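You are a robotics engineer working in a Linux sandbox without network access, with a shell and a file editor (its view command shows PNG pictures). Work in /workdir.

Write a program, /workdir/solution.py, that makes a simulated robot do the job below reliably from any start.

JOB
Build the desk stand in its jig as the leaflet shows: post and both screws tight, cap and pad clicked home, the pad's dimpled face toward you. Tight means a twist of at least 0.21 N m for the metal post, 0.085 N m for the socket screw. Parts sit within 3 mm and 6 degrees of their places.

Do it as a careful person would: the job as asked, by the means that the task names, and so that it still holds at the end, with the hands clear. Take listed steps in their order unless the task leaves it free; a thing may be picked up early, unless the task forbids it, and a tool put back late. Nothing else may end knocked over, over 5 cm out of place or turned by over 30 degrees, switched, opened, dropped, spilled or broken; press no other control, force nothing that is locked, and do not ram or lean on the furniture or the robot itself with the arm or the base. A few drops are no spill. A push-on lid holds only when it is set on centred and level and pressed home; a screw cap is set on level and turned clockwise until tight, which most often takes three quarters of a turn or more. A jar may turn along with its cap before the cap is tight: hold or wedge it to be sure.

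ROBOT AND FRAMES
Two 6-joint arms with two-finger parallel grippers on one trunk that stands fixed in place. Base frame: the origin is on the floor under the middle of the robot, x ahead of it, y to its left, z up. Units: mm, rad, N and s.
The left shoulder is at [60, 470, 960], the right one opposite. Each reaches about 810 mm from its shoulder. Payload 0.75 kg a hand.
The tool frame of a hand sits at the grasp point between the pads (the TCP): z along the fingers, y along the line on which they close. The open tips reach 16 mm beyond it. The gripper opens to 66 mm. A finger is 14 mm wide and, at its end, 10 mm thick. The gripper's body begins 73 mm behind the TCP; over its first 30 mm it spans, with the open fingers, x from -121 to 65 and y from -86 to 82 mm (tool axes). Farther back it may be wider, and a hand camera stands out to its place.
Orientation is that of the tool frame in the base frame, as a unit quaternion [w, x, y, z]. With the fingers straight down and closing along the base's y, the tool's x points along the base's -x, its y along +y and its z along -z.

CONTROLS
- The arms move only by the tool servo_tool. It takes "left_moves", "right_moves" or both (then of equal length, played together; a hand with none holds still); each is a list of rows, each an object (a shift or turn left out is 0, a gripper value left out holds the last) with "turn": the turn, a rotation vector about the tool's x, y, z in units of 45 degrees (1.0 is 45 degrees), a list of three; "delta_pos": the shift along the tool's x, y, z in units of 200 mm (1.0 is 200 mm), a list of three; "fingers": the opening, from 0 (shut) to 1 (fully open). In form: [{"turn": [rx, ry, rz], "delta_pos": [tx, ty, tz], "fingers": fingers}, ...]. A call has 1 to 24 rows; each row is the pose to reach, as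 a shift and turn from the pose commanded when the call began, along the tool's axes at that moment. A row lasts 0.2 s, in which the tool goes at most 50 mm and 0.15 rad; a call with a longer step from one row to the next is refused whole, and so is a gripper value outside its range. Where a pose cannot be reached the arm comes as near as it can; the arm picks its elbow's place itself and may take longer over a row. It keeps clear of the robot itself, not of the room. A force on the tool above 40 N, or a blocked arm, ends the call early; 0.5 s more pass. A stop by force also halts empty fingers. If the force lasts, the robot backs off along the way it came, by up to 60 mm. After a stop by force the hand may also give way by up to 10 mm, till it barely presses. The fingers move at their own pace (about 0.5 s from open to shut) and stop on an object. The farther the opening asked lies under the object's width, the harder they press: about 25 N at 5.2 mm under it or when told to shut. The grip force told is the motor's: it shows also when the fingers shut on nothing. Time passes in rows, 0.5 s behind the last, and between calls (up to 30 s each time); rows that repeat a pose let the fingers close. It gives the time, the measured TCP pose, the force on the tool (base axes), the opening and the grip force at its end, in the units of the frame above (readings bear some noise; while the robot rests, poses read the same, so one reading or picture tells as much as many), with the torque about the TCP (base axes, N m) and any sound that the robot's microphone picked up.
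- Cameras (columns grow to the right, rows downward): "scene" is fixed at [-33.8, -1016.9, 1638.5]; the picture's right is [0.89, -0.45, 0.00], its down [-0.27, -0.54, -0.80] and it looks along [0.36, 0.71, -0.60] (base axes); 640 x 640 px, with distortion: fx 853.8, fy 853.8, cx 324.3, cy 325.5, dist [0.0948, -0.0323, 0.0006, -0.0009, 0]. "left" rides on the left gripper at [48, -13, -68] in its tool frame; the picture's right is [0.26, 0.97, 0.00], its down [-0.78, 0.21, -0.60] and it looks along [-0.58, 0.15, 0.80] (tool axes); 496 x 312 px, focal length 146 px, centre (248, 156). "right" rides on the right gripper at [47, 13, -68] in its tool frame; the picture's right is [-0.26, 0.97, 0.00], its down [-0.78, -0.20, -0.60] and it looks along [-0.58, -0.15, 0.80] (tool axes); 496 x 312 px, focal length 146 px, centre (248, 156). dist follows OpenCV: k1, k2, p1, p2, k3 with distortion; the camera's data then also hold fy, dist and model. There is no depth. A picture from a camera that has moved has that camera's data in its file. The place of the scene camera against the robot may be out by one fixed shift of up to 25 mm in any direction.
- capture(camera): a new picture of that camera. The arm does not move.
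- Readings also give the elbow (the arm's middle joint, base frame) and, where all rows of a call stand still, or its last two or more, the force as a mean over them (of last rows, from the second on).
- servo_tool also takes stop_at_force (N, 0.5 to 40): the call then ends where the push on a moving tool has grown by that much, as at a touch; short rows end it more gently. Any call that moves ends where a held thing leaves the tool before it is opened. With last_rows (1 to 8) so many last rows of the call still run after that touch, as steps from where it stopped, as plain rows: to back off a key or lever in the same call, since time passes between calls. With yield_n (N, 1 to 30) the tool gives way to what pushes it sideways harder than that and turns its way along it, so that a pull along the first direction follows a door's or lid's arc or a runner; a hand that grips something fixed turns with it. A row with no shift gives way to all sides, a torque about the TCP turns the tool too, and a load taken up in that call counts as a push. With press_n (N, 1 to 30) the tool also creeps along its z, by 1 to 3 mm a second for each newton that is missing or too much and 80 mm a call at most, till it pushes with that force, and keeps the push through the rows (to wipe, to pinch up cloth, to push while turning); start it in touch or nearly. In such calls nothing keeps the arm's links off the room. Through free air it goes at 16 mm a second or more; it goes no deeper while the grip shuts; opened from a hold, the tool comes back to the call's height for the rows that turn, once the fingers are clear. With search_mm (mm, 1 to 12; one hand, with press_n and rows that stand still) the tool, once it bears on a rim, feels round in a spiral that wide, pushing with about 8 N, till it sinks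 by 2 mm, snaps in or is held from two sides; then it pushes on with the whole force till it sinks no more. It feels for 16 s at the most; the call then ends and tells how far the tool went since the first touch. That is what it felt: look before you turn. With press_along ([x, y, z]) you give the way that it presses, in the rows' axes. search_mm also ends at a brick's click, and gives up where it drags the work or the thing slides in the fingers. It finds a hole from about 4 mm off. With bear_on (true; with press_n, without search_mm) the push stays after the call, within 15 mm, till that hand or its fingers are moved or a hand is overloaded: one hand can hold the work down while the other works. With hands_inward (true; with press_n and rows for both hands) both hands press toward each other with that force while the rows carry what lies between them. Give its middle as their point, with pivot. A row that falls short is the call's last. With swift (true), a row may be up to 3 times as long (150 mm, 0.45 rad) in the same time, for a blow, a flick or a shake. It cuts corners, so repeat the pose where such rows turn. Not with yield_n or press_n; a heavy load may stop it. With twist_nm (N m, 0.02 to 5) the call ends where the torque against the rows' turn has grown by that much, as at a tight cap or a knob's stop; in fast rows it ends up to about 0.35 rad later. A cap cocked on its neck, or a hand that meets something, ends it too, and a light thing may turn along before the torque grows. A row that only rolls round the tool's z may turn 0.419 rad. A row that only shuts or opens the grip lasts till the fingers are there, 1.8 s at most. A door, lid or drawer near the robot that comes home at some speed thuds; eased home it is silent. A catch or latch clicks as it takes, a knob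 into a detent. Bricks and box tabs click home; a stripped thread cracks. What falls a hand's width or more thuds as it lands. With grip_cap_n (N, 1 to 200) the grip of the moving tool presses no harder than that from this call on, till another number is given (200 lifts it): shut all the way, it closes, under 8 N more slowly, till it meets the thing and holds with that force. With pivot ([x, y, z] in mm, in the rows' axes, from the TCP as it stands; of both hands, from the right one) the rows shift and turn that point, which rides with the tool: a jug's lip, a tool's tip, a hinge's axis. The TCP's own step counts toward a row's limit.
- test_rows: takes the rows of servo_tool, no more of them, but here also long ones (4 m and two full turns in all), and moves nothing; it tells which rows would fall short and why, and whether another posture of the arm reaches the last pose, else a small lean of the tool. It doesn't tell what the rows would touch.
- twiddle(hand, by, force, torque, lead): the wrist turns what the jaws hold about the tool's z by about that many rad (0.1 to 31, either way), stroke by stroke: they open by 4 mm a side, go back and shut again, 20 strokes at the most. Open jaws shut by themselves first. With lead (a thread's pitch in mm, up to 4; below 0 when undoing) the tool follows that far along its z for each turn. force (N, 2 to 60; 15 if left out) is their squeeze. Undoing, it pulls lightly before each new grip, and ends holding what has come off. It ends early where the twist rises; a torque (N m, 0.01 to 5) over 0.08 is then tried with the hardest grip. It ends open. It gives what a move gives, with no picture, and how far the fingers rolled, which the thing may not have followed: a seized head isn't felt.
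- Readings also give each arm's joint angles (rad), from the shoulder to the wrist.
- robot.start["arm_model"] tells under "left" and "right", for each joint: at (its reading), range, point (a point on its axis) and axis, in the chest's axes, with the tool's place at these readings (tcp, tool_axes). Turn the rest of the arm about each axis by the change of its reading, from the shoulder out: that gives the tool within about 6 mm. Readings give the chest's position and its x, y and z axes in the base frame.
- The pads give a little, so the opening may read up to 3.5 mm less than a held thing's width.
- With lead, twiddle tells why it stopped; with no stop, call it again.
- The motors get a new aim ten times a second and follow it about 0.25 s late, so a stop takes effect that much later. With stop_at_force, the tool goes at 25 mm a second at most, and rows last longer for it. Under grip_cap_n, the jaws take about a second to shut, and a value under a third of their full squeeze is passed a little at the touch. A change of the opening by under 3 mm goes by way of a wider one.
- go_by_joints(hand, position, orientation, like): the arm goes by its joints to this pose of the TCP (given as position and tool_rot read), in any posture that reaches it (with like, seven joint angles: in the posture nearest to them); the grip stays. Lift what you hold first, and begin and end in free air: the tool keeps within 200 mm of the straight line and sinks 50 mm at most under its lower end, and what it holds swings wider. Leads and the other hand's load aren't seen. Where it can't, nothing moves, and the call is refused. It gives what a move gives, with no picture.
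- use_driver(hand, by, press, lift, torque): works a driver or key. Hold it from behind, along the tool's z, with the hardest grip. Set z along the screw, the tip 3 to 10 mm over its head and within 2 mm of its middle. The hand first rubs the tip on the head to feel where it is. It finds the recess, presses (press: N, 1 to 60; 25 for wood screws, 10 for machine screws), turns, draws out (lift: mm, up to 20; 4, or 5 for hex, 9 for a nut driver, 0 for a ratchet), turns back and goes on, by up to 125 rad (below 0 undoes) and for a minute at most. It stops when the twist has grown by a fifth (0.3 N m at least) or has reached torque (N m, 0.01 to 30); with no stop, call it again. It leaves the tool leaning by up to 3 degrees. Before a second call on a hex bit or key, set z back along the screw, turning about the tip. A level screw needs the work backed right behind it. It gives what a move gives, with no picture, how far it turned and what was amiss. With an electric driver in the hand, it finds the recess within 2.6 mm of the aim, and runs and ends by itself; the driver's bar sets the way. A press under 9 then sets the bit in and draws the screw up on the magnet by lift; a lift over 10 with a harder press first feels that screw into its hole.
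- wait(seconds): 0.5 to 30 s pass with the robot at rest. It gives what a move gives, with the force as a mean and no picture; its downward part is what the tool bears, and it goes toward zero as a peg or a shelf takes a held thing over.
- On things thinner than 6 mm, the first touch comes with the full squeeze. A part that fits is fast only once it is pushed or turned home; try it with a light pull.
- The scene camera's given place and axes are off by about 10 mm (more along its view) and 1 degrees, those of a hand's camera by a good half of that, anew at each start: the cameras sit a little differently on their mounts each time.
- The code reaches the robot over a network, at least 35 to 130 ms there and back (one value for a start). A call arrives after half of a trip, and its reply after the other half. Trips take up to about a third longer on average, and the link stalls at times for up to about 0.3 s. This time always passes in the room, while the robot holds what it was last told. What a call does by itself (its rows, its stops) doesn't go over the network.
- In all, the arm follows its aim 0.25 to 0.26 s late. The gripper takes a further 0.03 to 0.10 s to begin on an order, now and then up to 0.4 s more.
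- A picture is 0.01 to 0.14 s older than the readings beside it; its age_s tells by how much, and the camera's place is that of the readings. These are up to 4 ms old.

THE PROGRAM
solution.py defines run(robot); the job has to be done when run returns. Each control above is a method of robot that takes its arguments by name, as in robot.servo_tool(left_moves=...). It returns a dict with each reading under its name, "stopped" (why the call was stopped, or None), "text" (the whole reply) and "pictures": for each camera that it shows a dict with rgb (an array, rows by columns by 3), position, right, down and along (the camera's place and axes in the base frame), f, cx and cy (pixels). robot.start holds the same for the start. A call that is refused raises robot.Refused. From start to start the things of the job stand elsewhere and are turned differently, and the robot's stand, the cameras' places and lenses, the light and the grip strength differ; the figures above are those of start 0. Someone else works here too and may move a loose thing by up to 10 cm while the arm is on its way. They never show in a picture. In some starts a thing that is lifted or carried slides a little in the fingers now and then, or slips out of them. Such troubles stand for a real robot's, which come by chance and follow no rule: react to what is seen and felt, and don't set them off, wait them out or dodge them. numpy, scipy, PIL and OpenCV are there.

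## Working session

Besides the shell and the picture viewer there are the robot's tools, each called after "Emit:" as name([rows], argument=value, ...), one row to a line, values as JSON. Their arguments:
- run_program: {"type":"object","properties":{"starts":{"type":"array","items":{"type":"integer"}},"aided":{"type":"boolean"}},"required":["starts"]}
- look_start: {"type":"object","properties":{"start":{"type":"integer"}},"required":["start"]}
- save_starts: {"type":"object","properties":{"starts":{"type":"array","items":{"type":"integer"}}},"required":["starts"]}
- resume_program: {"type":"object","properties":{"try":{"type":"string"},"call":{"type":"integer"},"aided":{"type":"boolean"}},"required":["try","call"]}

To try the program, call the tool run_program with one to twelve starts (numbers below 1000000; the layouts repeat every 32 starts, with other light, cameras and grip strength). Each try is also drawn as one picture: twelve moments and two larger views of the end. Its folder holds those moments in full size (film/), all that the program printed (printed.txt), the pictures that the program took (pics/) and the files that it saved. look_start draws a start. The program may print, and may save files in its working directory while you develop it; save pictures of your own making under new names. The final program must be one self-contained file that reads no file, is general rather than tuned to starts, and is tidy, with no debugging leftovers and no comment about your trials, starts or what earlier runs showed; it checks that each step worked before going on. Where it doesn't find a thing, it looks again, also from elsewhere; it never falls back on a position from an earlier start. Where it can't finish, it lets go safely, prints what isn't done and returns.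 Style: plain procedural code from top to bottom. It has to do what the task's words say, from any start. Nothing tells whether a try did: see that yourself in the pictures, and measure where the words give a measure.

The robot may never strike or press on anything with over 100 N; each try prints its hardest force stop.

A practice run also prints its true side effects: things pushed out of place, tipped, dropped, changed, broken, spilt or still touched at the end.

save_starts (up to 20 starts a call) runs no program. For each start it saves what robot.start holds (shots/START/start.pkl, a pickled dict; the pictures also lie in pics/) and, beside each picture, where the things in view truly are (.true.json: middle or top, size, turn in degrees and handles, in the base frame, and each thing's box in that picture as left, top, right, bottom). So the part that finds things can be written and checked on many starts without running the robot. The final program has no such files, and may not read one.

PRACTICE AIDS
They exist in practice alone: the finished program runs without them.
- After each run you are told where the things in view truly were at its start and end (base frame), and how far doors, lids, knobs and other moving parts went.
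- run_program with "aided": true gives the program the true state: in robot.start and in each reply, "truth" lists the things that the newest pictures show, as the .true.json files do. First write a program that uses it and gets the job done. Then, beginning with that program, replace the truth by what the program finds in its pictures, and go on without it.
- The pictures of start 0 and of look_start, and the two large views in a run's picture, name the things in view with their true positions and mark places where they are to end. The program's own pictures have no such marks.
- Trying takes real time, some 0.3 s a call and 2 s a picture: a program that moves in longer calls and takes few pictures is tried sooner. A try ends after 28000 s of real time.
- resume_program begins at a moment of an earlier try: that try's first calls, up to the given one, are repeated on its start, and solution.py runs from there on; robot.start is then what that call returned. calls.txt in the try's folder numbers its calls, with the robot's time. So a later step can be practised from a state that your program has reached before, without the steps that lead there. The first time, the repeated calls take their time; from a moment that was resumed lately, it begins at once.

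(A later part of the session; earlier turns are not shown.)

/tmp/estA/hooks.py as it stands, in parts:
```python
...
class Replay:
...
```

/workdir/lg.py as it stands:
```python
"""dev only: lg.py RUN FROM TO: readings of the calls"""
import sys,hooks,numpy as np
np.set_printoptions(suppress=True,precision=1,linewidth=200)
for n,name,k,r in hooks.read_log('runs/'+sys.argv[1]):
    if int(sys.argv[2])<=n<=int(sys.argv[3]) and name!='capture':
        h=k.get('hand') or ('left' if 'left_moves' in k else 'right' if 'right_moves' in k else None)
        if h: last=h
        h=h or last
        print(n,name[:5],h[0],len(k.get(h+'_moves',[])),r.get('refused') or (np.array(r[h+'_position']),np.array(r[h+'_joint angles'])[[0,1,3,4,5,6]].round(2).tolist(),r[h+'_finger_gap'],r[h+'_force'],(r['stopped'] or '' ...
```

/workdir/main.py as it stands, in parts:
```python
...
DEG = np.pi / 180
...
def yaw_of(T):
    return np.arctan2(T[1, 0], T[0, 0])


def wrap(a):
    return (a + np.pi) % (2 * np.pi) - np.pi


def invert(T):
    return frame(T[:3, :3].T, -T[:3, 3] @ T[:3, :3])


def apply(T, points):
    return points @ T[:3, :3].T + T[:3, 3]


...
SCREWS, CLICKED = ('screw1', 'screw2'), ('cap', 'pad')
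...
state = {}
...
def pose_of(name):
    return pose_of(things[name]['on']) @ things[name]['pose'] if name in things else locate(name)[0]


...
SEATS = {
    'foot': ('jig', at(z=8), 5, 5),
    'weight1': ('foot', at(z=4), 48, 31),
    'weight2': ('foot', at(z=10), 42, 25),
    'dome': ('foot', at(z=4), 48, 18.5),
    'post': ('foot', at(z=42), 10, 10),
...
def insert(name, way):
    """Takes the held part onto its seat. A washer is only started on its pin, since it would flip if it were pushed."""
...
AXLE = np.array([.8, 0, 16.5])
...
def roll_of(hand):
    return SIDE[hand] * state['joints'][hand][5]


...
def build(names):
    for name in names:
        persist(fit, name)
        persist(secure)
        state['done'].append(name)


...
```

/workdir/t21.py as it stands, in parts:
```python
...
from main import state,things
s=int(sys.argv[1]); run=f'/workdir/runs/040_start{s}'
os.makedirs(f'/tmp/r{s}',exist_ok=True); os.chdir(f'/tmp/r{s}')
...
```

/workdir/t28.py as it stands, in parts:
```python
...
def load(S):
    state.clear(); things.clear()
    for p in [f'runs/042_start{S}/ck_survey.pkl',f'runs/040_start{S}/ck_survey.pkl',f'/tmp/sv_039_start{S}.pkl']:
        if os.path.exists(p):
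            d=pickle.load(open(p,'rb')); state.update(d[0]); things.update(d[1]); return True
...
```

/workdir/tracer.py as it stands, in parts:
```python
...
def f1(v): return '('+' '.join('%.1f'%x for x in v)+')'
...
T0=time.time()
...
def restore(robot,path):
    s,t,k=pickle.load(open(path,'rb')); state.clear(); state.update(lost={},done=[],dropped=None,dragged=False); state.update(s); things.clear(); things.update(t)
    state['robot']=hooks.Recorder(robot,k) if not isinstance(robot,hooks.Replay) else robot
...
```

```bash
cd /workdir; for s in 12 42; do echo == $s; grep -A400 "feed" runs/043_start$s/trace.txt | grep -E "stroke|wind_up|!!|tighten|feed|order" | sed -e "s/('met'[^)]*), //" | tail -75 | head -48 | cut -c1-150; done
```

```text
== 12
[1024] feed (1.5 -3.0 -2.8)
[1039] stroke 3.03 gap 8.4 F 32 d(1.0 0.5 -0.7) z 913.5 M 0.01 [('arm', [365, -65, 892], 4, -90), ('soc', [365, -96, 910], 4, -61)]
[1044] stroke 3.02 gap 8.6 F 32 d(1.3 -0.4 -0.7) z 913.5 M 0.00 [('arm', [365, -65, 892], 4, -89), ('soc', [366, -96, 910], 3, 126)]
[1053] stroke 3.03 gap 8.2 F 32 d(1.2 0.3 -0.4) z 913.3 M -0.02 [('arm', [365, -65, 892], 3, -90), ('soc', [364, -96, 910], 3, -52)]
[1062] stroke 3.02 gap 8.2 F 32 d(0.4 0.1 -0.3) z 912.3 M 0.03 [('arm', [365, -65, 892], 4, -91), ('soc', [364, -96, 909], 4, 133)]
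[1070] stroke 3.03 gap 8.4 F 32 d(0.2 1.0 -0.2) z 911.7 M 0.04 [('arm', [364, -65, 892], 4, -92), ('soc', [363, -96, 909], 4, -45)]
[1078] stroke 3.02 gap 8.6 F 32 d(-0.3 0.8 -0.6) z 911.8 M 0.01 [('arm', [364, -65, 892], 4, -92), ('soc', [362, -96, 908], 4, 139)]
[1087] stroke 3.02 gap 8.6 F 33 d(-0.6 1.7 -0.6) z 910.7 M 0.03 [('arm', [364, -66, 892], 4, -92), ('soc', [363, -96, 908], 4, -38)]
[1096] stroke 3.02 gap 8.8 F 32 d(-0.5 1.9 -0.4) z 910.8 M 0.03 [('arm', [364, -66, 892], 4, -93), ('soc', [362, -97, 907], 4, 144)]
[1108] stroke 3.02 gap 8.3 F 32 d(-0.0 2.2 -0.4) z 911.5 M 0.03 [('arm', [364, -66, 892], 4, -94), ('soc', [362, -96, 907], 4, -35)]
[1117] stroke 3.03 gap 8.6 F 32 d(-1.0 3.1 0.2) z 911.4 M 0.03 [('arm', [364, -66, 892], 3, -93), ('soc', [362, -96, 907], 2, 152)]
[1126] stroke 3.02 gap 8.7 F 32 d(-0.8 3.0 0.6) z 911.4 M 0.06 [('arm', [364, -67, 892], 1, -94), ('soc', [361, -97, 907], 1, -21)]
[1135] stroke 3.02 gap 7.8 F 32 d(-0.4 3.2 0.4) z 912.4 M 0.03 [('arm', [363, -68, 893], 0, -95), ('soc', [361, -97, 908], 0, -175)]
[1143] stroke 0.78 gap 7.9 F 32 d(-0.8 0.7 0.2) z 911.8 M 0.08 [('arm', [364, -66, 892], 0, -95), ('soc', [362, -95, 908], 0, 140)]
[1148] wind_up 0.090 True 0.08 0.07 0.03 0.07 0.15
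[1156] stroke 0.78 gap 7.7 F 31 d(-0.8 0.9 -0.1) z 912.9 M 0.18 [('arm', [364, -66, 892], 1, -95), ('soc', [361, -95, 908], 1, 79)]
[1161] wind_up 0.090 True 0.18 0.19 0.18 0.22 0.20
[1169] stroke 0.80 gap 8.3 F 32 d(-1.5 1.1 -0.1) z 912.5 M 0.00 [('arm', [364, -65, 892], 1, -96), ('soc', [361, -95, 908], 1, 63)]
[1170] stroke 0.78 gap 8.5 F 31 d(-2.2 2.3 0.1) z 912.4 M 0.11 [('arm', [364, -66, 892], 0, -96), ('soc', [361, -95, 908], 0, 59)]
[1175] wind_up 0.090 True 0.11 0.10 0.04 -0.04 -0.01
[1183] stroke 0.80 gap 8.4 F 32 d(-1.6 0.4 0.3) z 912.7 M 0.03 [('arm', [365, -65, 893], 1, -96), ('soc', [362, -94, 908], 1, 58)]
[1184] stroke 0.80 gap 4.6 F 32 d(-4.3 3.2 -0.2) z 912.9 M 0.01 [('arm', [367, -65, 893], 2, -97), ('soc', [364, -95, 909], 2, 57)]
[1185] order servo_tool RuntimeError('an arm was stopped') None
[1185] !! Trouble: an arm was stopped
[1200] stroke 0.79 gap 8.5 F 32 d(-0.9 0.4 0.1) z 913.0 M 0.04 [('arm', [364, -66, 892], 1, -96), ('soc', [361, -95, 908], 1, 58)]
[1201] stroke 0.78 gap 8.6 F 32 d(-2.5 2.0 -0.2) z 913.0 M 0.12 [('arm', [364, -66, 892], 0, -96), ('soc', [361, -95, 908], 0, 57)]
[1206] wind_up 0.090 True 0.12 0.10 0.03 -0.04 0.04
[1214] stroke 0.79 gap 8.6 F 32 d(-1.2 0.7 -0.3) z 913.1 M 0.07 [('arm', [364, -65, 892], 1, -96), ('soc', [361, -95, 908], 1, 56)]
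[1219] wind_up 0.090 True 0.07 -0.03 0.00 0.09 0.24
[1227] stroke 0.80 gap 8.3 F 32 d(-1.6 0.5 -0.4) z 913.6 M -0.02 [('arm', [364, -65, 892], 0, -96), ('soc', [361, -95, 908], 0, 57)]
[1228] stroke 0.79 gap 8.6 F 32 d(-2.6 2.3 -0.1) z 913.2 M 0.05 [('arm', [364, -65, 892], 0, -96), ('soc', [361, -95, 908], 0, 56)]
[1229] stroke 0.78 gap 7.3 F 32 d(-1.8 3.7 0.3) z 913.1 M 0.13 [('arm', [363, -67, 893], 1, -96), ('soc', [360, -96, 908], 1, 57)]
[1230] order servo_tool RuntimeError('an arm was stopped') None
[1230] !! Trouble: an arm was stopped
[1246] stroke 0.79 gap 8.3 F 32 d(-1.7 0.9 -0.1) z 913.4 M 0.06 [('arm', [365, -65, 892], 0, -96), ('soc', [362, -94, 908], 0, 56)]
[1247] stroke 0.78 gap 8.4 F 32 d(-2.2 1.9 -0.2) z 913.3 M 0.15 [('arm', [364, -66, 892], 0, -96), ('soc', [361, -95, 908], 0, 56)]
[1252] wind_up 0.090 True 0.15 0.12 0.09 0.05 -0.08
[1260] stroke 0.79 gap 8.4 F 32 d(-2.2 -0.0 0.1) z 913.3 M -0.03 [('arm', [365, -65, 893], 1, -97), ('soc', [362, -94, 908], 1, 56)]
[1261] stroke 0.79 gap 4.5 F 32 d(-4.2 2.9 -0.0) z 913.3 M -0.01 [('arm', [368, -66, 894], 3, -98), ('soc', [365, -95, 909], 3, 55)]
[1262] order servo_tool RuntimeError('an arm was stopped') None
[1262] !! Trouble: an arm was stopped
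[1277] stroke 0.80 gap 8.4 F 32 d(-1.8 -0.2 -0.2) z 913.5 M -0.00 [('arm', [365, -65, 892], 1, -96), ('soc', [362, -94, 908], 1, 57)]
[1278] stroke 0.80 gap 0.0 F 32 d(-4.3 3.0 0.1) z 913.3 M -0.03 [('arm', [368, -65, 894], 2, -97), ('soc', [365, -94, 909], 2, 55)]
[1279] order servo_tool RuntimeError('an arm was stopped') None
[1279] !! Trouble: an arm was stopped
[1279] !! Not done: screw1, holder, cup2, screw2, pad
== 42
[1050] feed (3.5 -1.7 -3.6)
[1072] !! Trouble: the fingers missed the screw1
[1083] stroke 3.14 gap 8.8 F 20 d(0.3 -0.5 -1.0) z 914.2 M 0.03 [('arm', [416, -65, 892], 4, -87), ('soc', [417, -96, 910], 4, -171)]
[1100] !! Trouble: the fingers missed the screw1
[1121] !! Trouble: the fingers missed the screw1
[1132] stroke 3.14 gap 8.3 F 21 d(-0.5 0.4 -1.3) z 914.4 M 0.00 [('arm', [416, -65, 892], 4, -89), ('soc', [416, -96, 910], 4, 4)]
[1148] stroke 3.14 gap 8.5 F 21 d(-2.3 1.9 -0.5) z 911.7 M 0.02 [('arm', [415, -68, 892], 5, -91), ('soc', [414, -98, 909], 5, -177)]
[1158] stroke 3.14 gap 8.5 F 21 d(-1.0 1.2 -1.5) z 913.0 M 0.03 [('arm', [415, -66, 892], 4, -92), ('soc', [413, -97, 909], 4, 2)]
[1168] stroke 3.14 gap 7.9 F 21 d(-1.4 1.6 -0.5) z 913.2 M 0.01 [('arm', [414, -67, 892], 4, -93), ('soc', [413, -98, 908], 4, -179)]
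[1178] stroke 3.14 gap 7.8 F 22 d(-2.7 2.0 -0.9) z 913.8 M 0.00 [('arm', [414, -68, 892], 4, -93), ('soc', [412, -99, 908], 4, 1)]
[1184] stroke 3.14 gap 7.8 F 21 d(-2.0 1.8 -0.7) z 912.9 M 0.01 [('arm', [414, -67, 892], 4, -92), ('soc', [413, -98, 907], 4, -179)]
[1191] stroke 3.13 gap 7.8 F 21 d(-0.2 -0.9 -1.0) z 913.7 M 0.04 [('arm', [416, -66, 892], 3, -90), ('soc', [415, -96, 907], 3, 1)]
[1210] stroke 3.14 gap 8.4 F 21 d(-2.4 2.5 -0.3) z 910.9 M 0.03 [('arm', [414, -69, 892], 4, -92), ('soc', [412, -99, 907], 4, -179)]
[1222] stroke 3.13 gap 8.0 F 21 d(-2.7 2.4 0.4) z 912.2 M 0.03 [('arm', [414, -67, 892], 2, -92), ('soc', [413, -97, 907], 2, 1)]
[1232] stroke 3.14 gap 8.5 F 21 d(-2.1 2.0 -0.1) z 911.2 M -0.01 [('arm', [414, -68, 892], 1, -93), ('soc', [412, -97, 908], 1, -178)]
[1241] stroke 2.46 gap 7.7 F 22 d(-1.8 2.8 0.2) z 912.4 M 0.06 [('arm', [415, -67, 892], 0, -92), ('soc', [414, -96, 908], 0, 41)]
[1242] stroke 0.66 gap 7.7 F 20 d(0.7 0.5 0.1) z 912.6 M 0.12 [('arm', [414, -67, 892], 1, -92), ('soc', [413, -96, 908], 1, 6)]
[1247] wind_up 0.090 True 0.12 0.13 0.11 0.09 0.09
[1256] stroke 0.79 gap 8.7 F 21 d(-1.1 1.9 -0.3) z 913.0 M -0.01 [('arm', [415, -66, 892], 0, -93), ('soc', [413, -95, 908], 0, -4)]
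[1257] stroke 0.78 gap 8.9 F 21 d(-0.2 0.7 -0.4) z 912.7 M 0.10 [('arm', [415, -66, 892], 0, -93), ('soc', [413, -95, 908], 0, -7)]
[1262] wind_up 0.090 True 0.10 0.06 0.09 0.06 -0.03
[1270] stroke 0.79 gap 8.4 F 21 d(-1.3 1.5 -0.3) z 913.3 M 0.02 [('arm', [415, -66, 892], 0, -93), ('soc', [414, -95, 908], 0, -7)]
[1271] stroke 0.79 gap 8.9 F 20 d(-1.2 1.4 -0.5) z 913.0 M 0.07 [('arm', [415, -66, 892], 0, -93), ('soc', [414, -95, 908], 0, -7)]
[1276] wind_up 0.090 True 0.07 0.13 0.04 0.01 -0.01
[1284] stroke 0.79 gap 8.6 F 21 d(-1.3 2.2 -0.4) z 913.5 M 0.05 [('arm', [415, -66, 892], 0, -93), ('soc', [413, -95, 908], 0, -7)]
[1285] stroke 0.79 gap 8.6 F 21 d(-1.9 1.5 -0.0) z 913.1 M 0.06 [('arm', [415, -66, 892], 0, -93), ('soc', [413, -95, 908], 0, -7)]
[1286] stroke 0.79 gap 7.9 F 21 d(-1.6 2.9 -0.2) z 913.1 M 0.09 [('arm', [415, -67, 892], 0, -93), ('soc', [413, -96, 908], 0, -7)]
[1290] order servo_tool RuntimeError('an arm was stopped') None
[1290] !! Trouble: an arm was stopped
[1290] !! Not done: screw1, holder, cup2, screw2, pad
```

```bash
cd /workdir; python lg.py 043_start13 1096 1117 | cut -c1-200; python lg.py 043_start18 1273 1282 | cut -c1-200; cat mp.py | head -40; cat tv.py
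```

```text
1097 go_by r 0 (array([ 666.8, -427.5,  784.7]), [-0.02, 0.98, 0.96, 0.35, 1.01, 2.0], 35.3, [0.4, -0.4, -4.9], '')
1098 go_by r 0 (array([ 667. , -428.9,  776.4]), [-0.04, 0.98, 0.98, 0.39, 0.97, 1.97], 35.3, [2.4, -0.5, 2.3], '')
1099 wait r 0 (array([ 666.9, -428.8,  775.7]), [-0.04, 0.98, 0.99, 0.39, 0.96, 1.97], 35.3, [2.6, 0.2, 1.2], '')
1100 go_by r 0 (array([ 666.3, -425.2,  783.6]), [-0.02, 0.98, 0.96, 0.34, 1.0, 2.0], 35.3, [0.5, 0.7, -3.6], '')
1101 go_by r 0 (array([ 666.9, -426.9,  775.1]), [-0.03, 0.98, 0.99, 0.39, 0.96, 1.97], 35.3, [1.8, 0.0, 2.6], '')
1102 wait r 0 (array([ 665.9, -426.8,  771.8]), [-0.03, 0.99, 0.99, 0.39, 0.96, 1.97], 35.3, [-7.0, 1.2, 1.6], '')
1103 go_by r 0 (array([ 666.8, -425.2,  787.2]), [-0.02, 0.97, 0.96, 0.34, 1.0, 2.0], 35.3, [0.3, -1.0, -3.7], '')
1104 go_by r 0 (array([ 668.2, -427.3,  777.9]), [-0.03, 0.99, 0.97, 0.38, 0.98, 1.98], 35.3, [3.6, -0.8, 2.4], '')
1105 wait r 0 (array([ 668. , -427.1,  777.1]), [-0.03, 0.99, 0.97, 0.38, 0.98, 1.98], 35.3, [1.0, 0.1, 2.5], '')
1106 go_by r 0 (array([ 666.2, -425.1,  785.4]), [-0.02, 0.97, 0.96, 0.34, 1.0, 2.0], 35.3, [0.4, 0.1, -3.9], '')
1107 go_by r 0 (array([ 666.1, -427.7,  774.1]), [-0.03, 0.99, 0.98, 0.39, 0.97, 1.97], 35.3, [-5.9, 0.2, 1.3], '')
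1108 wait r 0 (array([ 665.6, -427.3,  772.4]), [-0.03, 0.99, 0.98, 0.39, 0.97, 1.97], 35.3, [-7.1, 0.8, 2.3], '')
1109 go_by r 0 (array([ 667.3, -424.4,  787.5]), [-0.02, 0.97, 0.96, 0.34, 1.0, 2.01], 35.3, [0.5, 0.0, -4.8], '')
1110 go_by r 0 (array([ 667.9, -427.1,  778.3]), [-0.03, 0.99, 0.96, 0.38, 0.99, 1.98], 35.3, [1.0, -0.4, 2.6], '')
1111 wait r 0 (array([ 666.9, -427.2,  774.7]), [-0.03, 0.99, 0.97, 0.38, 0.98, 1.98], 35.3, [4.1, -0.4, 0.8], '')
1112 servo r 2 (array([ 666.8, -426.2,  774.9]), [-0.03, 0.99, 0.97, 0.39, 0.98, 1.98], 22.9, [-2.1, 0.3, 0.9], '')
1113 servo r 2 (array([ 666.7, -426.3,  774.7]), [-0.03, 0.99, 0.97, 0.39, 0.98, 1.98], 22.9, [-3.9, -0.1, 1.5], '')
1114 servo r 2 (array([ 666.6, -426.3,  774.6]), [-0.03, 0.99, 0.97, 0.39, 0.98, 1.98], 22.9, [-3.2, 0.1, 1.7], '')
1115 servo r 2 (array([ 666.6, -427.2,  774. ]), [-0.03, 0.99, 0.97, 0.39, 0.98, 1.98], 31.6, [-1.0, -0.8, 1.6], '')
1116 servo r 7 (array([ 666.2, -427.1,  809.7]), [-0.03, 0.93, 0.97, 0.37, 1.04, 2.0], 31.6, [1.1, 0.9, -4.3], '')
1117 servo r 2 (array([ 666.8, -427.1,  811.3]), [-0.03, 0.93, 0.96, 0.37, 1.04, 2.01], 37.7, [0.4, 0.1, -4.0], '')
1274 go_by r 0 (array([ 675.6, -377.5,  787.1]), [0.06, 1.0, 0.9, 0.35, 0.99, 2.13], 35.4, [2.3, 0.7, -4.3], '')
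1275 go_by r 0 (array([ 675.8, -377.1,  777.5]), [0.05, 1.02, 0.92, 0.39, 0.96, 2.1], 35.4, [1.7, -0.9, 2.0], '')
1276 wait r 0 (array([ 675.4, -377. ,  777. ]), [0.05, 1.02, 0.92, 0.39, 0.96, 2.1], 35.4, [1.7, 0.5, 2.6], '')
1277 servo r 2 (array([ 675.2, -377.2,  776.1]), [0.05, 1.02, 0.92, 0.39, 0.96, 2.11], 22.6, [-5.2, -0.3, 4.0], '')
1278 servo r 2 (array([ 675.2, -377.2,  776. ]), [0.05, 1.02, 0.92, 0.39, 0.96, 2.11], 22.6, [-4.8, -0.3, 3.3], '')
1279 servo r 2 (array([ 675.2, -377.2,  776. ]), [0.05, 1.02, 0.92, 0.39, 0.96, 2.11], 22.6, [-4.8, 0.5, 3.6], '')
1280 servo r 2 (array([ 674. , -377.1,  773.1]), [0.05, 1.02, 0.92, 0.39, 0.96, 2.11], 31.5, [-12.0, -1.0, 1.9], '')
1281 servo r 7 (array([ 674.7, -377.4,  808.7]), [0.05, 0.97, 0.9, 0.37, 1.03, 2.14], 31.5, [4.3, 0.6, -4.8], '')
1282 servo r 2 (array([ 675.7, -378. ,  811.6]), [0.05, 0.97, 0.9, 0.36, 1.03, 2.14], 37.8, [11.1, 1.0, -4.5], '')
"""dev only: mp.py RUN:N RUN:N ... pictures from several runs"""
import sys,os; os.environ['OPENBLAS_NUM_THREADS']='1'
import hooks,cv2,numpy as np,functools
crop=eval(os.environ.get('C','(170,20,330,150)')); S=int(os.environ.get('S',3)); out=[]
@functools.lru_cache(1)
def caps(run): return [(n,r) for n,name,k,r in hooks.read_log('runs/'+run) if name=='capture']
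for a in sys.argv[1:]:
    if ':' in a: run,a=a.split(':'); run=run if '_' in run else os.environ.get('R','039')+'_start'+run
    m,r=min(caps(run),key=lambda c:abs(c[0]-int(a))); p=list(hooks.with_rgb(0,0,r)['pictures'].values())[0]['rgb']
    p=(255*(p/255)**float(os.environ.get('G',.7))).astype(np.uint8)[crop[1]:crop[3],crop[0]:crop[2]]
    p=cv2.resize(p,None,fx=S,fy=S,interpolation=cv2.INTER_CUBIC); cv2.putText(p,run[9:]+':'+str(m),(5,20),0,.7,(255,0,0),2); out.append(p)
    if 'T' in os.environ: print(run,m,[(t['name'][:9],[round(c) for c in t['centre']],t['tilt'],int(t['yaw'])) for t in r.get('truth') or [] if any(k in t['name'] for k in os.environ['T'].split(','))])
c=min(int(os.environ.get('N',3)),len(out)); out+=[0*out[0]]*(-len(out)%c)
cv2.imwrite('v/a.png',np.vstack([np.hstack(out[i:i+c]) for i in range(0,len(out),c)])[...,::-1])
"""dev: tv.py RUN A B key,key : truth over calls (changes only)"""
import sys,hooks
last=None
for n,name,k,r in hooks.read_log('runs/'+sys.argv[1]):
    if int(sys.argv[2])<=n<=int(sys.argv[3]) and r.get('truth'):
        t=[(t['name'][:5],[round(c) for c in t['centre']],t['tilt'],int(t['yaw'])) for t in r['truth'] if any(k in t['name'] for k in sys.argv[4].split(','))]
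        if t!=last and t: print(n,name[:5],t)
        last=t
```

```bash
cd /workdir; python lg.py 043_start13 1130 1139 | cut -c1-200; R=043 C="(130,0,370,190)" S=3 N=2 T=holder python mp.py 13:1096 13:1130 18:1273 18:1294; python tv.py 043_start13 1090 1140 holder,rack; grep -A12 "find_again holder" runs/043_start18/trace.txt | cut -c1-150
```

```text
1131 go_by r 0 (array([ 666.6, -424.5,  788.6]), [-0.02, 0.97, 0.97, 0.35, 1.0, 2.0], 35.8, [1.1, 0.2, -4.0], '')
1132 go_by r 0 (array([ 667.1, -426.3,  779.9]), [-0.03, 0.98, 0.98, 0.38, 0.98, 1.98], 35.8, [2.0, 0.1, 1.8], '')
1133 wait r 0 (array([ 667. , -426.5,  779. ]), [-0.03, 0.98, 0.98, 0.39, 0.97, 1.98], 35.8, [1.7, -0.1, 2.2], '')
1134 go_by r 0 (array([ 665.5, -423.5,  785.5]), [-0.02, 0.97, 0.97, 0.35, 1.0, 1.99], 35.8, [0.8, -0.6, -4.8], '')
1135 go_by r 0 (array([ 666.4, -425. ,  777. ]), [-0.03, 0.98, 0.99, 0.38, 0.96, 1.97], 35.8, [2.2, 0.3, 2.6], '')
1136 wait r 0 (array([ 666.4, -425.1,  776.6]), [-0.03, 0.98, 0.99, 0.38, 0.96, 1.97], 35.8, [1.7, -0.3, 2.2], '')
1137 servo r 2 (array([ 666. , -424.9,  776.5]), [-0.03, 0.98, 0.99, 0.39, 0.97, 1.97], 16.9, [-9.9, 1.5, 4.9], '')
1138 servo r 7 (array([ 666.1, -426.5,  802.3]), [-0.03, 0.94, 0.98, 0.37, 1.02, 1.99], 16.8, [2.2, -0.2, -4.3], '')
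043_start13 1096 [('pad holde', [664, -437, 766], 0, 54)]
043_start13 1130 [('pad holde', [663, -436, 766], 0, 54)]
043_start18 1273 [('pad holde', [671, -385, 766], 0, 56)]
043_start18 1294 [('pad holde', [671, -386, 766], 0, 55)]
1090 servo [('pad h', [664, -437, 766], 0, 54)]
1112 servo [('pad h', [663, -436, 766], 0, 54)]
1137 servo [('pad h', [662, -435, 766], 1, 55)]
1138 servo [('pad h', [662, -437, 792], 0, 55)]
1140 servo [('pad h', [574, -366, 932], 20, 144)]
[1287] find_again holder   est[ 656 -390  750] err(-5.3 10.4 0.0) tilt 0 yaw 56/55
[1287] PLAN holder right cost 4.7 tilt 24 w 17.5  
[1290]   look r holder:0.55
[1292]   look r holder:0.50
[1292] approach holder True 0.50 est[ 656 -391  750] err(-5.4 9.4 0.0) tilt 0 yaw 56/55
[1294]   look r holder:0.44
[1294]   settle 0 (0.4 -0.8 0.9) trim (-0.3 -0.4 1.2) stretch 567
[1295] grasp holder right gap 16.8 F 33.1
[1297]   look r holder:0.56 in(-36.2 -0.1 15.1) lean(1.1 1.0) 
[1297] pick holder   gap 16.8 est[ 656 -391  776] err(-6.0 8.8 1.6) tilt 0 yaw 57/56
[1301]   look r holder:0.53 in(-36.5 -0.1 15.0) lean(-0.4 -1.2) (-0.3 1.6 44.4)
[1303]   look r holder:0.53 in(-36.5 0.1 15.1) lean(0.2 0.0) (0.1 0.3 26.0)
[1303] bring holder  (0.1 0.3 26.0) gap 16.8 est[ 406 -178  934] err(-9.0 5.3 0.6) tilt 2 yaw -89/-90
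```

View /workdir/v/a.png

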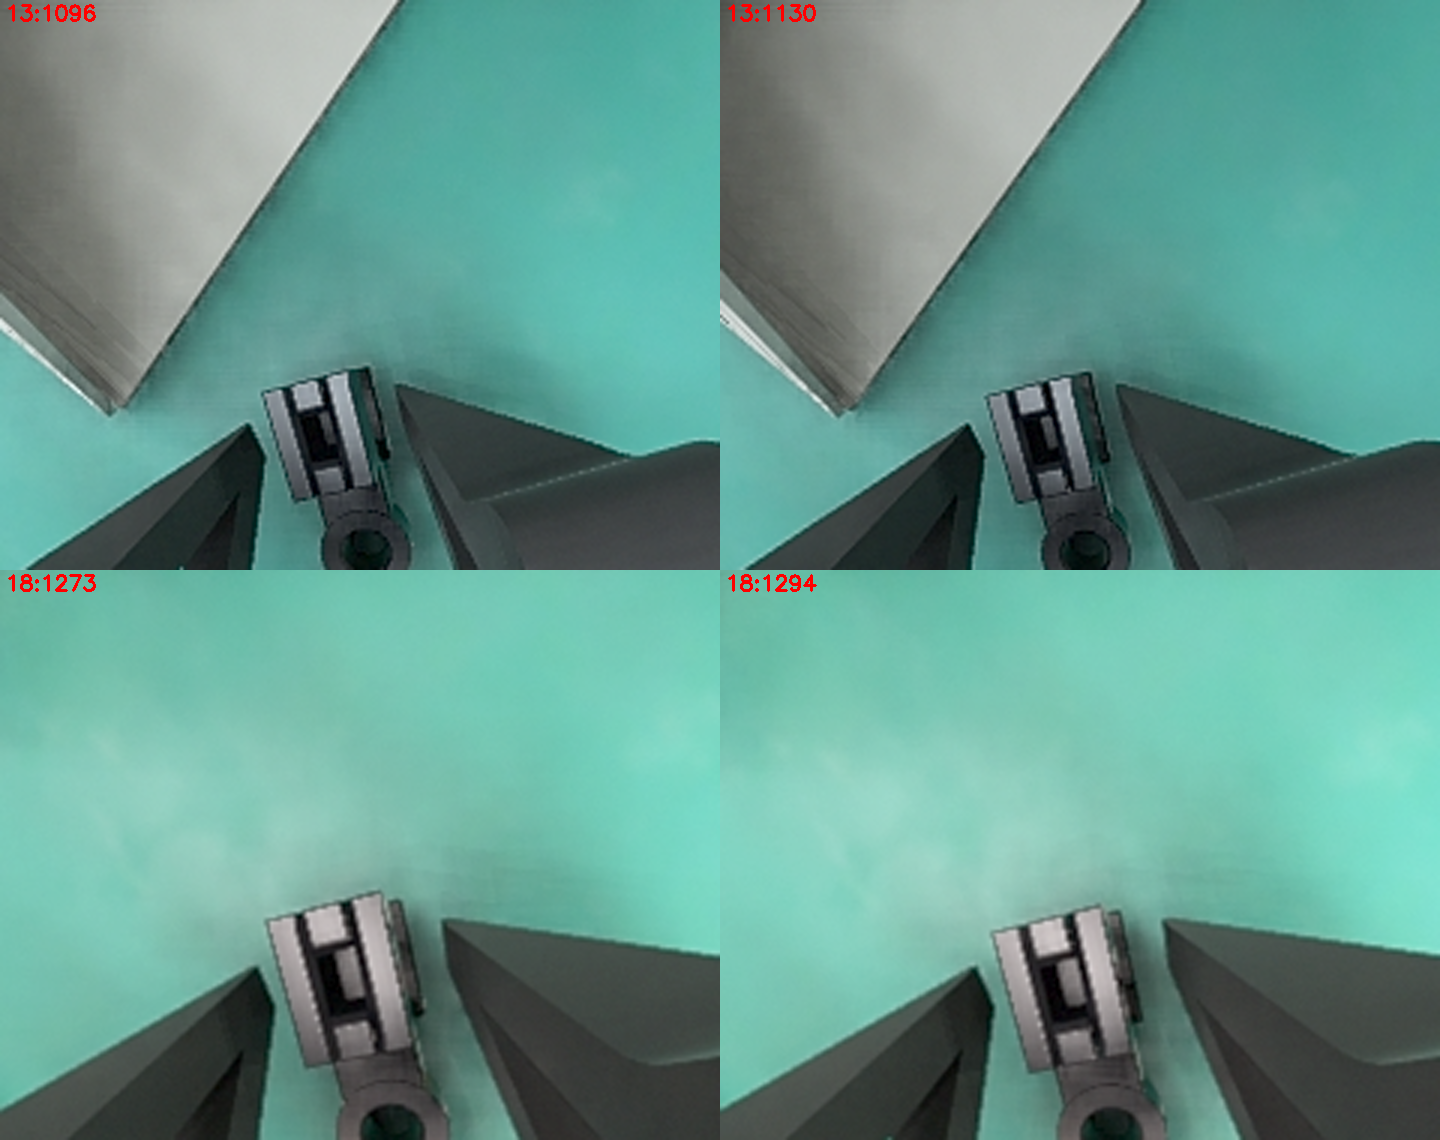

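```bash
cd /workdir; cat rp.py; cat hooks.py; cat sol_full.py; cat ed.py; cat t27.py; diff main.py m043.py && echo same
```

```text
"""dev only: rp.py RUN CK N1 N2 ...: replays from a checkpoint with the run's own code and draws overlays at those calls"""
import sys,os; os.environ['OPENBLAS_NUM_THREADS']='1'
import hooks,cv2,numpy as np
from dev import sheet
def pics(run,ns,crop=(100,0,400,230),S=2):
    log=hooks.read_log('runs/'+run); out=[];lab=[]
    caps=[(n,r) for n,name,k,r in log if name=='capture']
    for n in ns:
        m,r=min(caps,key=lambda c:abs(c[0]-n)); p=list(hooks.with_rgb(0,0,r)['pictures'].values())[0]['rgb']
        p=(255*(p/255)**.7).astype(np.uint8)[crop[1]:crop[3],crop[0]:crop[2]]
        p=cv2.resize(p,None,fx=S,fy=S,interpolation=cv2.INTER_CUBIC); cv2.putText(p,str(m),(5,20),0,.7,(255,0,0),2); out.append(p)
        print(m,[(t['name'][:9],[round(c,1) for c in t['centre']],t['tilt'],int(t['yaw'])) for t in r.get('truth') or [] if any(k in t['name'] for k in os.environ.get('T','zzz').split(','))])
    c=min(3,len(out)); out+=[0*out[0]]*(-len(out)%c)
    cv2.imwrite('v/a.png',np.vstack([np.hstack(out[i:i+c]) for i in range(0,len(out),c)])[...,::-1])
if __name__=='__main__': pics(sys.argv[1],[int(a) for a in sys.argv[2:]])
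"""dev only: records calls, replays them offline"""
import pickle, os, json, cv2, numpy as np
from PIL import Image
class Refused(Exception): pass
class Recorder:
    def __init__(s,robot,first=0):
        s.robot=robot; s.start=robot.start; s.Refused=robot.Refused; s.n=first; s.file=open('log.pkl','wb'); s.truth=robot.start.get('truth')
        s.dump('start',{},robot.start)
    def dump(s,name,k,r):
        if r is not None:
            r=dict(r)
            if r.get('pictures') and name!='start': r['pictures']={c:dict(p,rgb=None,png=cv2.imencode('.png',p['rgb'],[cv2.IMWRITE_PNG_COMPRESSION,1])[1]) for c,p in r['pictures'].items()}
        pickle.dump((s.n,name,k,r),s.file); s.file.flush()
    def __getattr__(s,name):
        def call(**k):
            s.n+=1
            try: r=getattr(s.robot,name)(**k)
            except s.Refused as e:
                s.dump(name,k,{'refused':str(e)}); raise
            if r.get('truth'): s.truth=r['truth']
            s.dump(name,k,r); return r
        return call
def read_log(folder):
    out=[]
    with open(folder+'/log.pkl','rb') as f:
        while True:
            try: out.append(pickle.load(f))
            except EOFError: return out
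def with_rgb(folder,n,r):
    r=dict(r)
    if r.get('pictures'):
        r['pictures']={c:(p if p['rgb'] is not None else dict(p,rgb=cv2.imdecode(p['png'],1))) for c,p in r['pictures'].items()}
    return r
class Diverged(BaseException): pass
class Replay:
    Refused=Refused
    def __init__(s,folder,after=None):
        s.folder=folder; s.log=read_log(folder); s.start=s.log[0][3]; s.i=0; s.n=s.log[0][0]; s.truth=s.start.get('truth')
        if after is not None: s.i=[l[0] for l in s.log].index(after); s.n=after
    def __getattr__(s,name):
        def call(**k):
            s.i+=1
            if s.i>=len(s.log) or s.log[s.i][1]!=name: raise Diverged(s.n)
            s.n,_,_,r=s.log[s.i]
            if 'refused' in r: raise Refused(r['refused'])
            if r.get('truth'): s.truth=r['truth']
            return with_rgb(s.folder,s.n,r)
        return call
import sys,os; os.environ['OPENBLAS_NUM_THREADS']='1'; sys.path.insert(0,'/workdir')
import main as M, hooks
import tracer as tr
def run(robot):
    tr.guard(M.run,hooks.Recorder(robot))
def sub(f,a,b,n=1):
    s=open(f).read(); assert a in s,(f,a); open(f,'w').write(s.replace(a,b,n))
def cut(f,a,b,new):
    s=open(f).read(); i=s.index(a); j=s.index(b,i) if b else len(s); open(f,'w').write(s[:i]+new+s[j:])
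g,k,v,m,f,h,j=['src/p%d_%s.py'%(i+1,n) for i,n in enumerate('geometry filter sight motion finding handling job'.split())]
from t28 import *
def fixmat():
    for name in NAMES[len(FIXTURES):]:
        if name in things and things[name]['on'] is None:
            cells = (apply(pose_of(name), OUTLINE[kind_of(name)])[:, :2] - BENCH[::2]) / CELL
            cv2.fillConvexPoly(state['mat'], cv2.convexHull(cells[:, ::-1].round().astype(np.int32)), 1)
def carry(name,aside=False):
    s=''; w={'cost':0}
    rack = pose_of('rack'); x, y, _ = apply(invert(rack), pose_of(name)[:3, 3])
    plate = apply(rack @ at(y=-DRAG), outline_of(SHAPES['rack'][:1]))
    if not state['dragged'] and abs(x)<150 and y>25:
        e=efforts(name, resting(name)).min(); r=room_round(plate, ['rack', 'pad']).min(); s+='(%.0f,%.0f)'%(e,r)
        if e>7 and r>2: things['rack']['pose']=rack@at(y=-DRAG); state['dragged']=True; s+='DRAG'
    try:
        for attempt in range(4):
            w=plan_carry(name,attempt>2,aside); T=grip_pose(name,w)
            s+='%s%.0f/%.0f'%(w['hand'][0],w['cost'],np.arccos(-T[2,2])/DEG)
            r=grip_room(name,w['hand'],[T],w['width']+8,25)[0]
            if r<3: s+='[%.0f]'%r
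            if w['spot'] is None: break
            s+='>'; put_loose(name,w['spot']@at(yaw=w['turn']))
            if aside: break
    except RuntimeError as e: s+='FAIL'
    return [name+':'+s] if '>' in s or 'FAIL' in s or '(' in s or '[' in s or w['cost']>9 else []
for S in map(int,sys.argv[1:]):
    load(S); state['dragged']=False; fixmat(); out=[]; t=time.time()
    for name in SCREWS:
        if name in things:
            x, y, _ = apply(invert(pose_of('jig')), pose_of(name)[:3, 3])
            if np.hypot(x, y) < 68 or (0 < x < 125 and abs(y) < 45): out+=['aside']+carry(name,True)
    for name in SEATS:
        if name not in things: out.append(name+':?')
        else: out+=carry(name)
        put(name,SEATS[name][0],invert(pose_of(SEATS[name][0]))@seat_of(name),spread(.1,.1,.1,.1)); state['built'].append(name)
    print(S,' '.join(out),'%.0fs'%(time.time()-t),flush=True)
same
```

```bash
cd /workdir; cat > t33.py <<'E'
"""replay tighten from a checkpoint with the run's code and print the screw's estimated offset"""
import sys,os; os.environ['OPENBLAS_NUM_THREADS']='1'; os.environ['NOSHOT']='1'
import importlib
run,ck,code=sys.argv[1:4]
sys.modules['main']=importlib.import_module(code)
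import main as M, hooks, pickle, numpy as np
from main import *
os.makedirs('/tmp/w',exist_ok=True); os.chdir('/tmp/w'); sys.path.insert(0,'/workdir')
import tracer as tr, dbg
path=f'/workdir/runs/{run}/ck_{ck}.pkl'
k=pickle.load(open(path,'rb'))[2]
R=hooks.Replay('/workdir/runs/'+run,k); tr.restore(R,path)
g=M.roll_to
def rt(hand,aim,roll,pace):
    q=roll_of(hand); T0=pose_of(hand); name=[s for s in SCREWS if s in state['built']]
    if name and roll>q:
        name=name[-1]; jig=pose_of('jig'); e=apply(invert(jig),pose_of(name)[:3,3]); c=wrap(yaw_of(pose_of('collar'))-yaw_of(jig))/DEG
        top=apply(pose_of(name),np.array([0,0,15.])); inh=apply(invert(T0),top)
    r=g(hand,aim,roll,pace)
    if name and roll>q and roll_of(hand)-q>2:
        t={x['name'][:5]:x for x in R.truth}
        d=T0[:3,:3].T@(apply(pose_of(hand),AXLE)-apply(T0,AXLE))
        print(R.n,'est lat %.1f collar %.1f | true collar %s jig %s | screw in hand %s d(tool) %s'%(e[1],c,t.get('arm c',{}).get('yaw'),[x['yaw'] for x in R.truth if 'jig' in x['name']],tr.f1(inh),tr.f1(d)))
    return r
M.roll_to=rt
try: M.build([n for n in SEATS if n not in state['built']][:1])
except BaseException as e: print('end',repr(e))
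E
for s in 12 42 60 13; do echo == $s; python t33.py 043_start$s nylon2 m043 2>&1 | tail -16 | cut -c1-150; done
```

```text
== 12
Traceback (most recent call last):
  File "/workdir/t33.py", line 11, in <module>
    k=pickle.load(open(path,'rb'))[2]
                  ~~~~^^^^^^^^^^^
FileNotFoundError: [Errno 2] No such file or directory: '/workdir/runs/<function run at 0x7f1c9a65ed40>/ck_nylon2.pkl'
== 42
Traceback (most recent call last):
  File "/workdir/t33.py", line 11, in <module>
    k=pickle.load(open(path,'rb'))[2]
                  ~~~~^^^^^^^^^^^
FileNotFoundError: [Errno 2] No such file or directory: '/workdir/runs/<function run at 0x7fc10405ad40>/ck_nylon2.pkl'
== 60
Traceback (most recent call last):
  File "/workdir/t33.py", line 11, in <module>
    k=pickle.load(open(path,'rb'))[2]
                  ~~~~^^^^^^^^^^^
FileNotFoundError: [Errno 2] No such file or directory: '/workdir/runs/<function run at 0x7fd78905ad40>/ck_nylon2.pkl'
== 13
Traceback (most recent call last):
  File "/workdir/t33.py", line 11, in <module>
    k=pickle.load(open(path,'rb'))[2]
                  ~~~~^^^^^^^^^^^
FileNotFoundError: [Errno 2] No such file or directory: '/workdir/runs/<function run at 0x7f7b6e38ed40>/ck_nylon2.pkl'
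```

```bash
cd /workdir; sed -i 's/^run,ck,code/RUN,ck,code/; s/{run}/{RUN}/; s/+run,k/+RUN,k/' t33.py; for s in 12 42 60 13; do echo == $s; python t33.py 043_start$s nylon2 m043 2>&1 | tail -16 | cut -c1-150; done
```

```text
== 12
1044 est lat 2.6 collar 3.1 | true collar -89.0 jig [] | screw in hand (1.4 -0.9 12.9) d(tool) (-1.1 -1.2 0.7)
1053 est lat 1.6 collar 2.0 | true collar -90.0 jig [] | screw in hand (1.2 -1.3 13.0) d(tool) (-1.8 -1.1 0.4)
1062 est lat 0.5 collar 1.7 | true collar -91.0 jig [] | screw in hand (1.1 0.6 12.8) d(tool) (-1.7 -0.3 0.3)
1070 est lat 0.5 collar 1.7 | true collar -92.0 jig [] | screw in hand (0.7 -0.5 12.8) d(tool) (-2.6 -0.2 0.2)
1078 est lat 0.5 collar 1.7 | true collar -92.0 jig [] | screw in hand (0.7 -0.3 13.5) d(tool) (-2.4 0.4 0.6)
1087 est lat -1.4 collar -0.5 | true collar -92.0 jig [] | screw in hand (0.6 2.0 13.4) d(tool) (-3.3 0.6 0.6)
1096 est lat -1.8 collar -1.4 | true collar -93.0 jig [] | screw in hand (0.5 1.5 13.7) d(tool) (-3.5 0.6 0.4)
1108 est lat -2.6 collar -2.1 | true collar -94.0 jig [] | screw in hand (0.9 1.2 14.9) d(tool) (-3.8 0.0 0.4)
1117 est lat -1.7 collar -1.6 | true collar -93.0 jig [] | screw in hand (1.0 2.1 15.0) d(tool) (-4.7 1.0 -0.2)
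1126 est lat -2.6 collar -3.2 | true collar -94.0 jig [] | screw in hand (0.9 1.7 15.1) d(tool) (-4.7 0.8 -0.6)
1135 est lat -3.5 collar -4.3 | true collar -95.0 jig [] | screw in hand (0.3 1.3 15.4) d(tool) (-4.9 0.4 -0.4)
[1185] Trouble: an arm was stopped
[1230] Trouble: an arm was stopped
[1262] Trouble: an arm was stopped
[1279] Trouble: an arm was stopped
end RuntimeError('gave up')
== 42
1083 est lat 3.3 collar 2.8 | true collar -87.0 jig [] | screw in hand (1.9 -0.6 13.2) d(tool) (-1.0 -0.3 1.1)
[1100] Trouble: the fingers missed the screw1
[1121] Trouble: the fingers missed the screw1
1132 est lat 3.2 collar 3.5 | true collar -89.0 jig [] | screw in hand (2.3 -0.9 13.4) d(tool) (-1.9 0.5 1.3)
1148 est lat 1.8 collar 2.4 | true collar -91.0 jig [] | screw in hand (-0.3 0.0 11.3) d(tool) (-3.4 2.3 0.5)
1158 est lat 0.3 collar 0.5 | true collar -92.0 jig [] | screw in hand (1.0 -0.4 13.1) d(tool) (-2.8 1.0 1.5)
1168 est lat -1.1 collar -1.2 | true collar -93.0 jig [] | screw in hand (0.6 1.0 13.5) d(tool) (-3.2 1.4 0.5)
1178 est lat 0.4 collar -0.1 | true collar -93.0 jig [] | screw in hand (0.4 -0.2 14.4) d(tool) (-3.5 2.7 0.9)
1184 est lat 0.5 collar -0.1 | true collar -92.0 jig [] | screw in hand (0.5 0.1 14.1) d(tool) (-3.4 2.0 0.7)
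1191 est lat 0.6 collar 0.4 | true collar -90.0 jig [] | screw in hand (2.8 0.7 15.5) d(tool) (-0.6 0.3 1.0)
1210 est lat 0.8 collar 0.5 | true collar -92.0 jig [] | screw in hand (-0.1 -0.9 13.3) d(tool) (-4.1 2.5 0.3)
1222 est lat 0.9 collar 0.5 | true collar -92.0 jig [] | screw in hand (0.7 -0.1 15.2) d(tool) (-4.0 2.7 -0.4)
1232 est lat -0.9 collar -0.6 | true collar -93.0 jig [] | screw in hand (1.1 0.6 13.7) d(tool) (-3.6 2.2 0.1)
1241 est lat -2.3 collar -2.4 | true collar -92.0 jig [] | screw in hand (1.1 2.0 14.4) d(tool) (-4.1 2.2 -0.2)
[1290] Trouble: an arm was stopped
end RuntimeError('gave up')
== 60
933 est lat 1.2 collar 2.0 | true collar -90.0 jig [] | screw in hand (0.6 -1.3 12.5) d(tool) (-2.3 0.2 0.7)
942 est lat 1.3 collar 2.0 | true collar -90.0 jig [] | screw in hand (0.7 -0.7 11.0) d(tool) (-1.8 0.4 0.8)
955 est lat -0.3 collar 0.5 | true collar -91.0 jig [] | screw in hand (0.8 0.4 13.0) d(tool) (-2.2 0.4 0.1)
965 est lat -0.6 collar 0.1 | true collar -91.0 jig [] | screw in hand (1.0 1.0 13.7) d(tool) (-2.1 0.6 0.4)
980 est lat -0.6 collar 0.1 | true collar -91.0 jig [] | screw in hand (0.5 1.0 14.2) d(tool) (-2.8 1.0 0.3)
990 est lat -0.8 collar -0.4 | true collar -91.0 jig [] | screw in hand (0.5 1.0 14.2) d(tool) (-2.7 0.7 0.0)
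1000 est lat -0.8 collar -0.4 | true collar -91.0 jig [] | screw in hand (1.2 0.6 13.9) d(tool) (-1.8 0.1 -0.2)
1010 est lat -0.6 collar -0.2 | true collar -90.0 jig [] | screw in hand (0.7 1.2 14.6) d(tool) (-2.1 0.5 0.1)
1019 est lat -0.6 collar -0.2 | true collar -91.0 jig [] | screw in hand (1.0 0.6 14.6) d(tool) (-2.0 0.2 -0.0)
1029 est lat 0.3 collar 0.1 | true collar -92.0 jig [] | screw in hand (0.5 -0.0 14.7) d(tool) (-3.6 1.4 -0.5)
1042 est lat -1.2 collar -1.6 | true collar -92.0 jig [] | screw in hand (0.5 1.3 15.2) d(tool) (-3.3 1.1 -0.1)
1054 est lat -1.6 collar -2.0 | true collar -92.0 jig [] | screw in hand (1.0 1.6 15.3) d(tool) (-3.6 0.8 -0.2)
== 13
909 est lat 3.3 collar 3.0 | true collar -87.0 jig [] | screw in hand (0.1 -1.3 11.8) d(tool) (-1.7 -1.1 0.9)
919 est lat 2.6 collar 2.5 | true collar -88.0 jig [] | screw in hand (0.5 -0.8 12.1) d(tool) (-1.0 -0.4 1.1)
929 est lat 1.8 collar 1.9 | true collar -92.0 jig [] | screw in hand (0.7 -2.5 11.7) d(tool) (-1.6 0.3 0.5)
939 est lat -1.3 collar -0.8 | true collar -91.0 jig [] | screw in hand (0.6 1.1 13.6) d(tool) (-2.2 1.0 0.5)
945 est lat -1.3 collar -0.8 | true collar -91.0 jig [] | screw in hand (0.8 1.0 14.1) d(tool) (-2.1 0.5 0.7)
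954 est lat -1.3 collar -0.8 | true collar -91.0 jig [] | screw in hand (0.8 1.3 13.8) d(tool) (-1.9 0.5 0.2)
961 est lat -0.6 collar -0.4 | true collar -88.0 jig [] | screw in hand (1.3 1.2 14.4) d(tool) (-0.7 -0.9 0.9)
971 est lat 0.4 collar 0.6 | true collar -90.0 jig [] | screw in hand (0.8 -0.3 13.1) d(tool) (-1.8 0.3 0.1)
980 est lat 0.4 collar 0.6 | true collar -90.0 jig [] | screw in hand (1.3 -0.7 14.0) d(tool) (-0.8 -0.2 0.4)
987 est lat -0.6 collar -0.3 | true collar -92.0 jig [] | screw in hand (0.7 0.9 14.0) d(tool) (-2.0 0.5 0.3)
996 est lat -0.7 collar -0.3 | true collar -91.0 jig [] | screw in hand (0.6 1.4 14.3) d(tool) (-3.0 0.9 -0.4)
1005 est lat -1.0 collar -1.1 | true collar -92.0 jig [] | screw in hand (1.4 0.6 14.6) d(tool) (-1.8 0.7 0.0)
```

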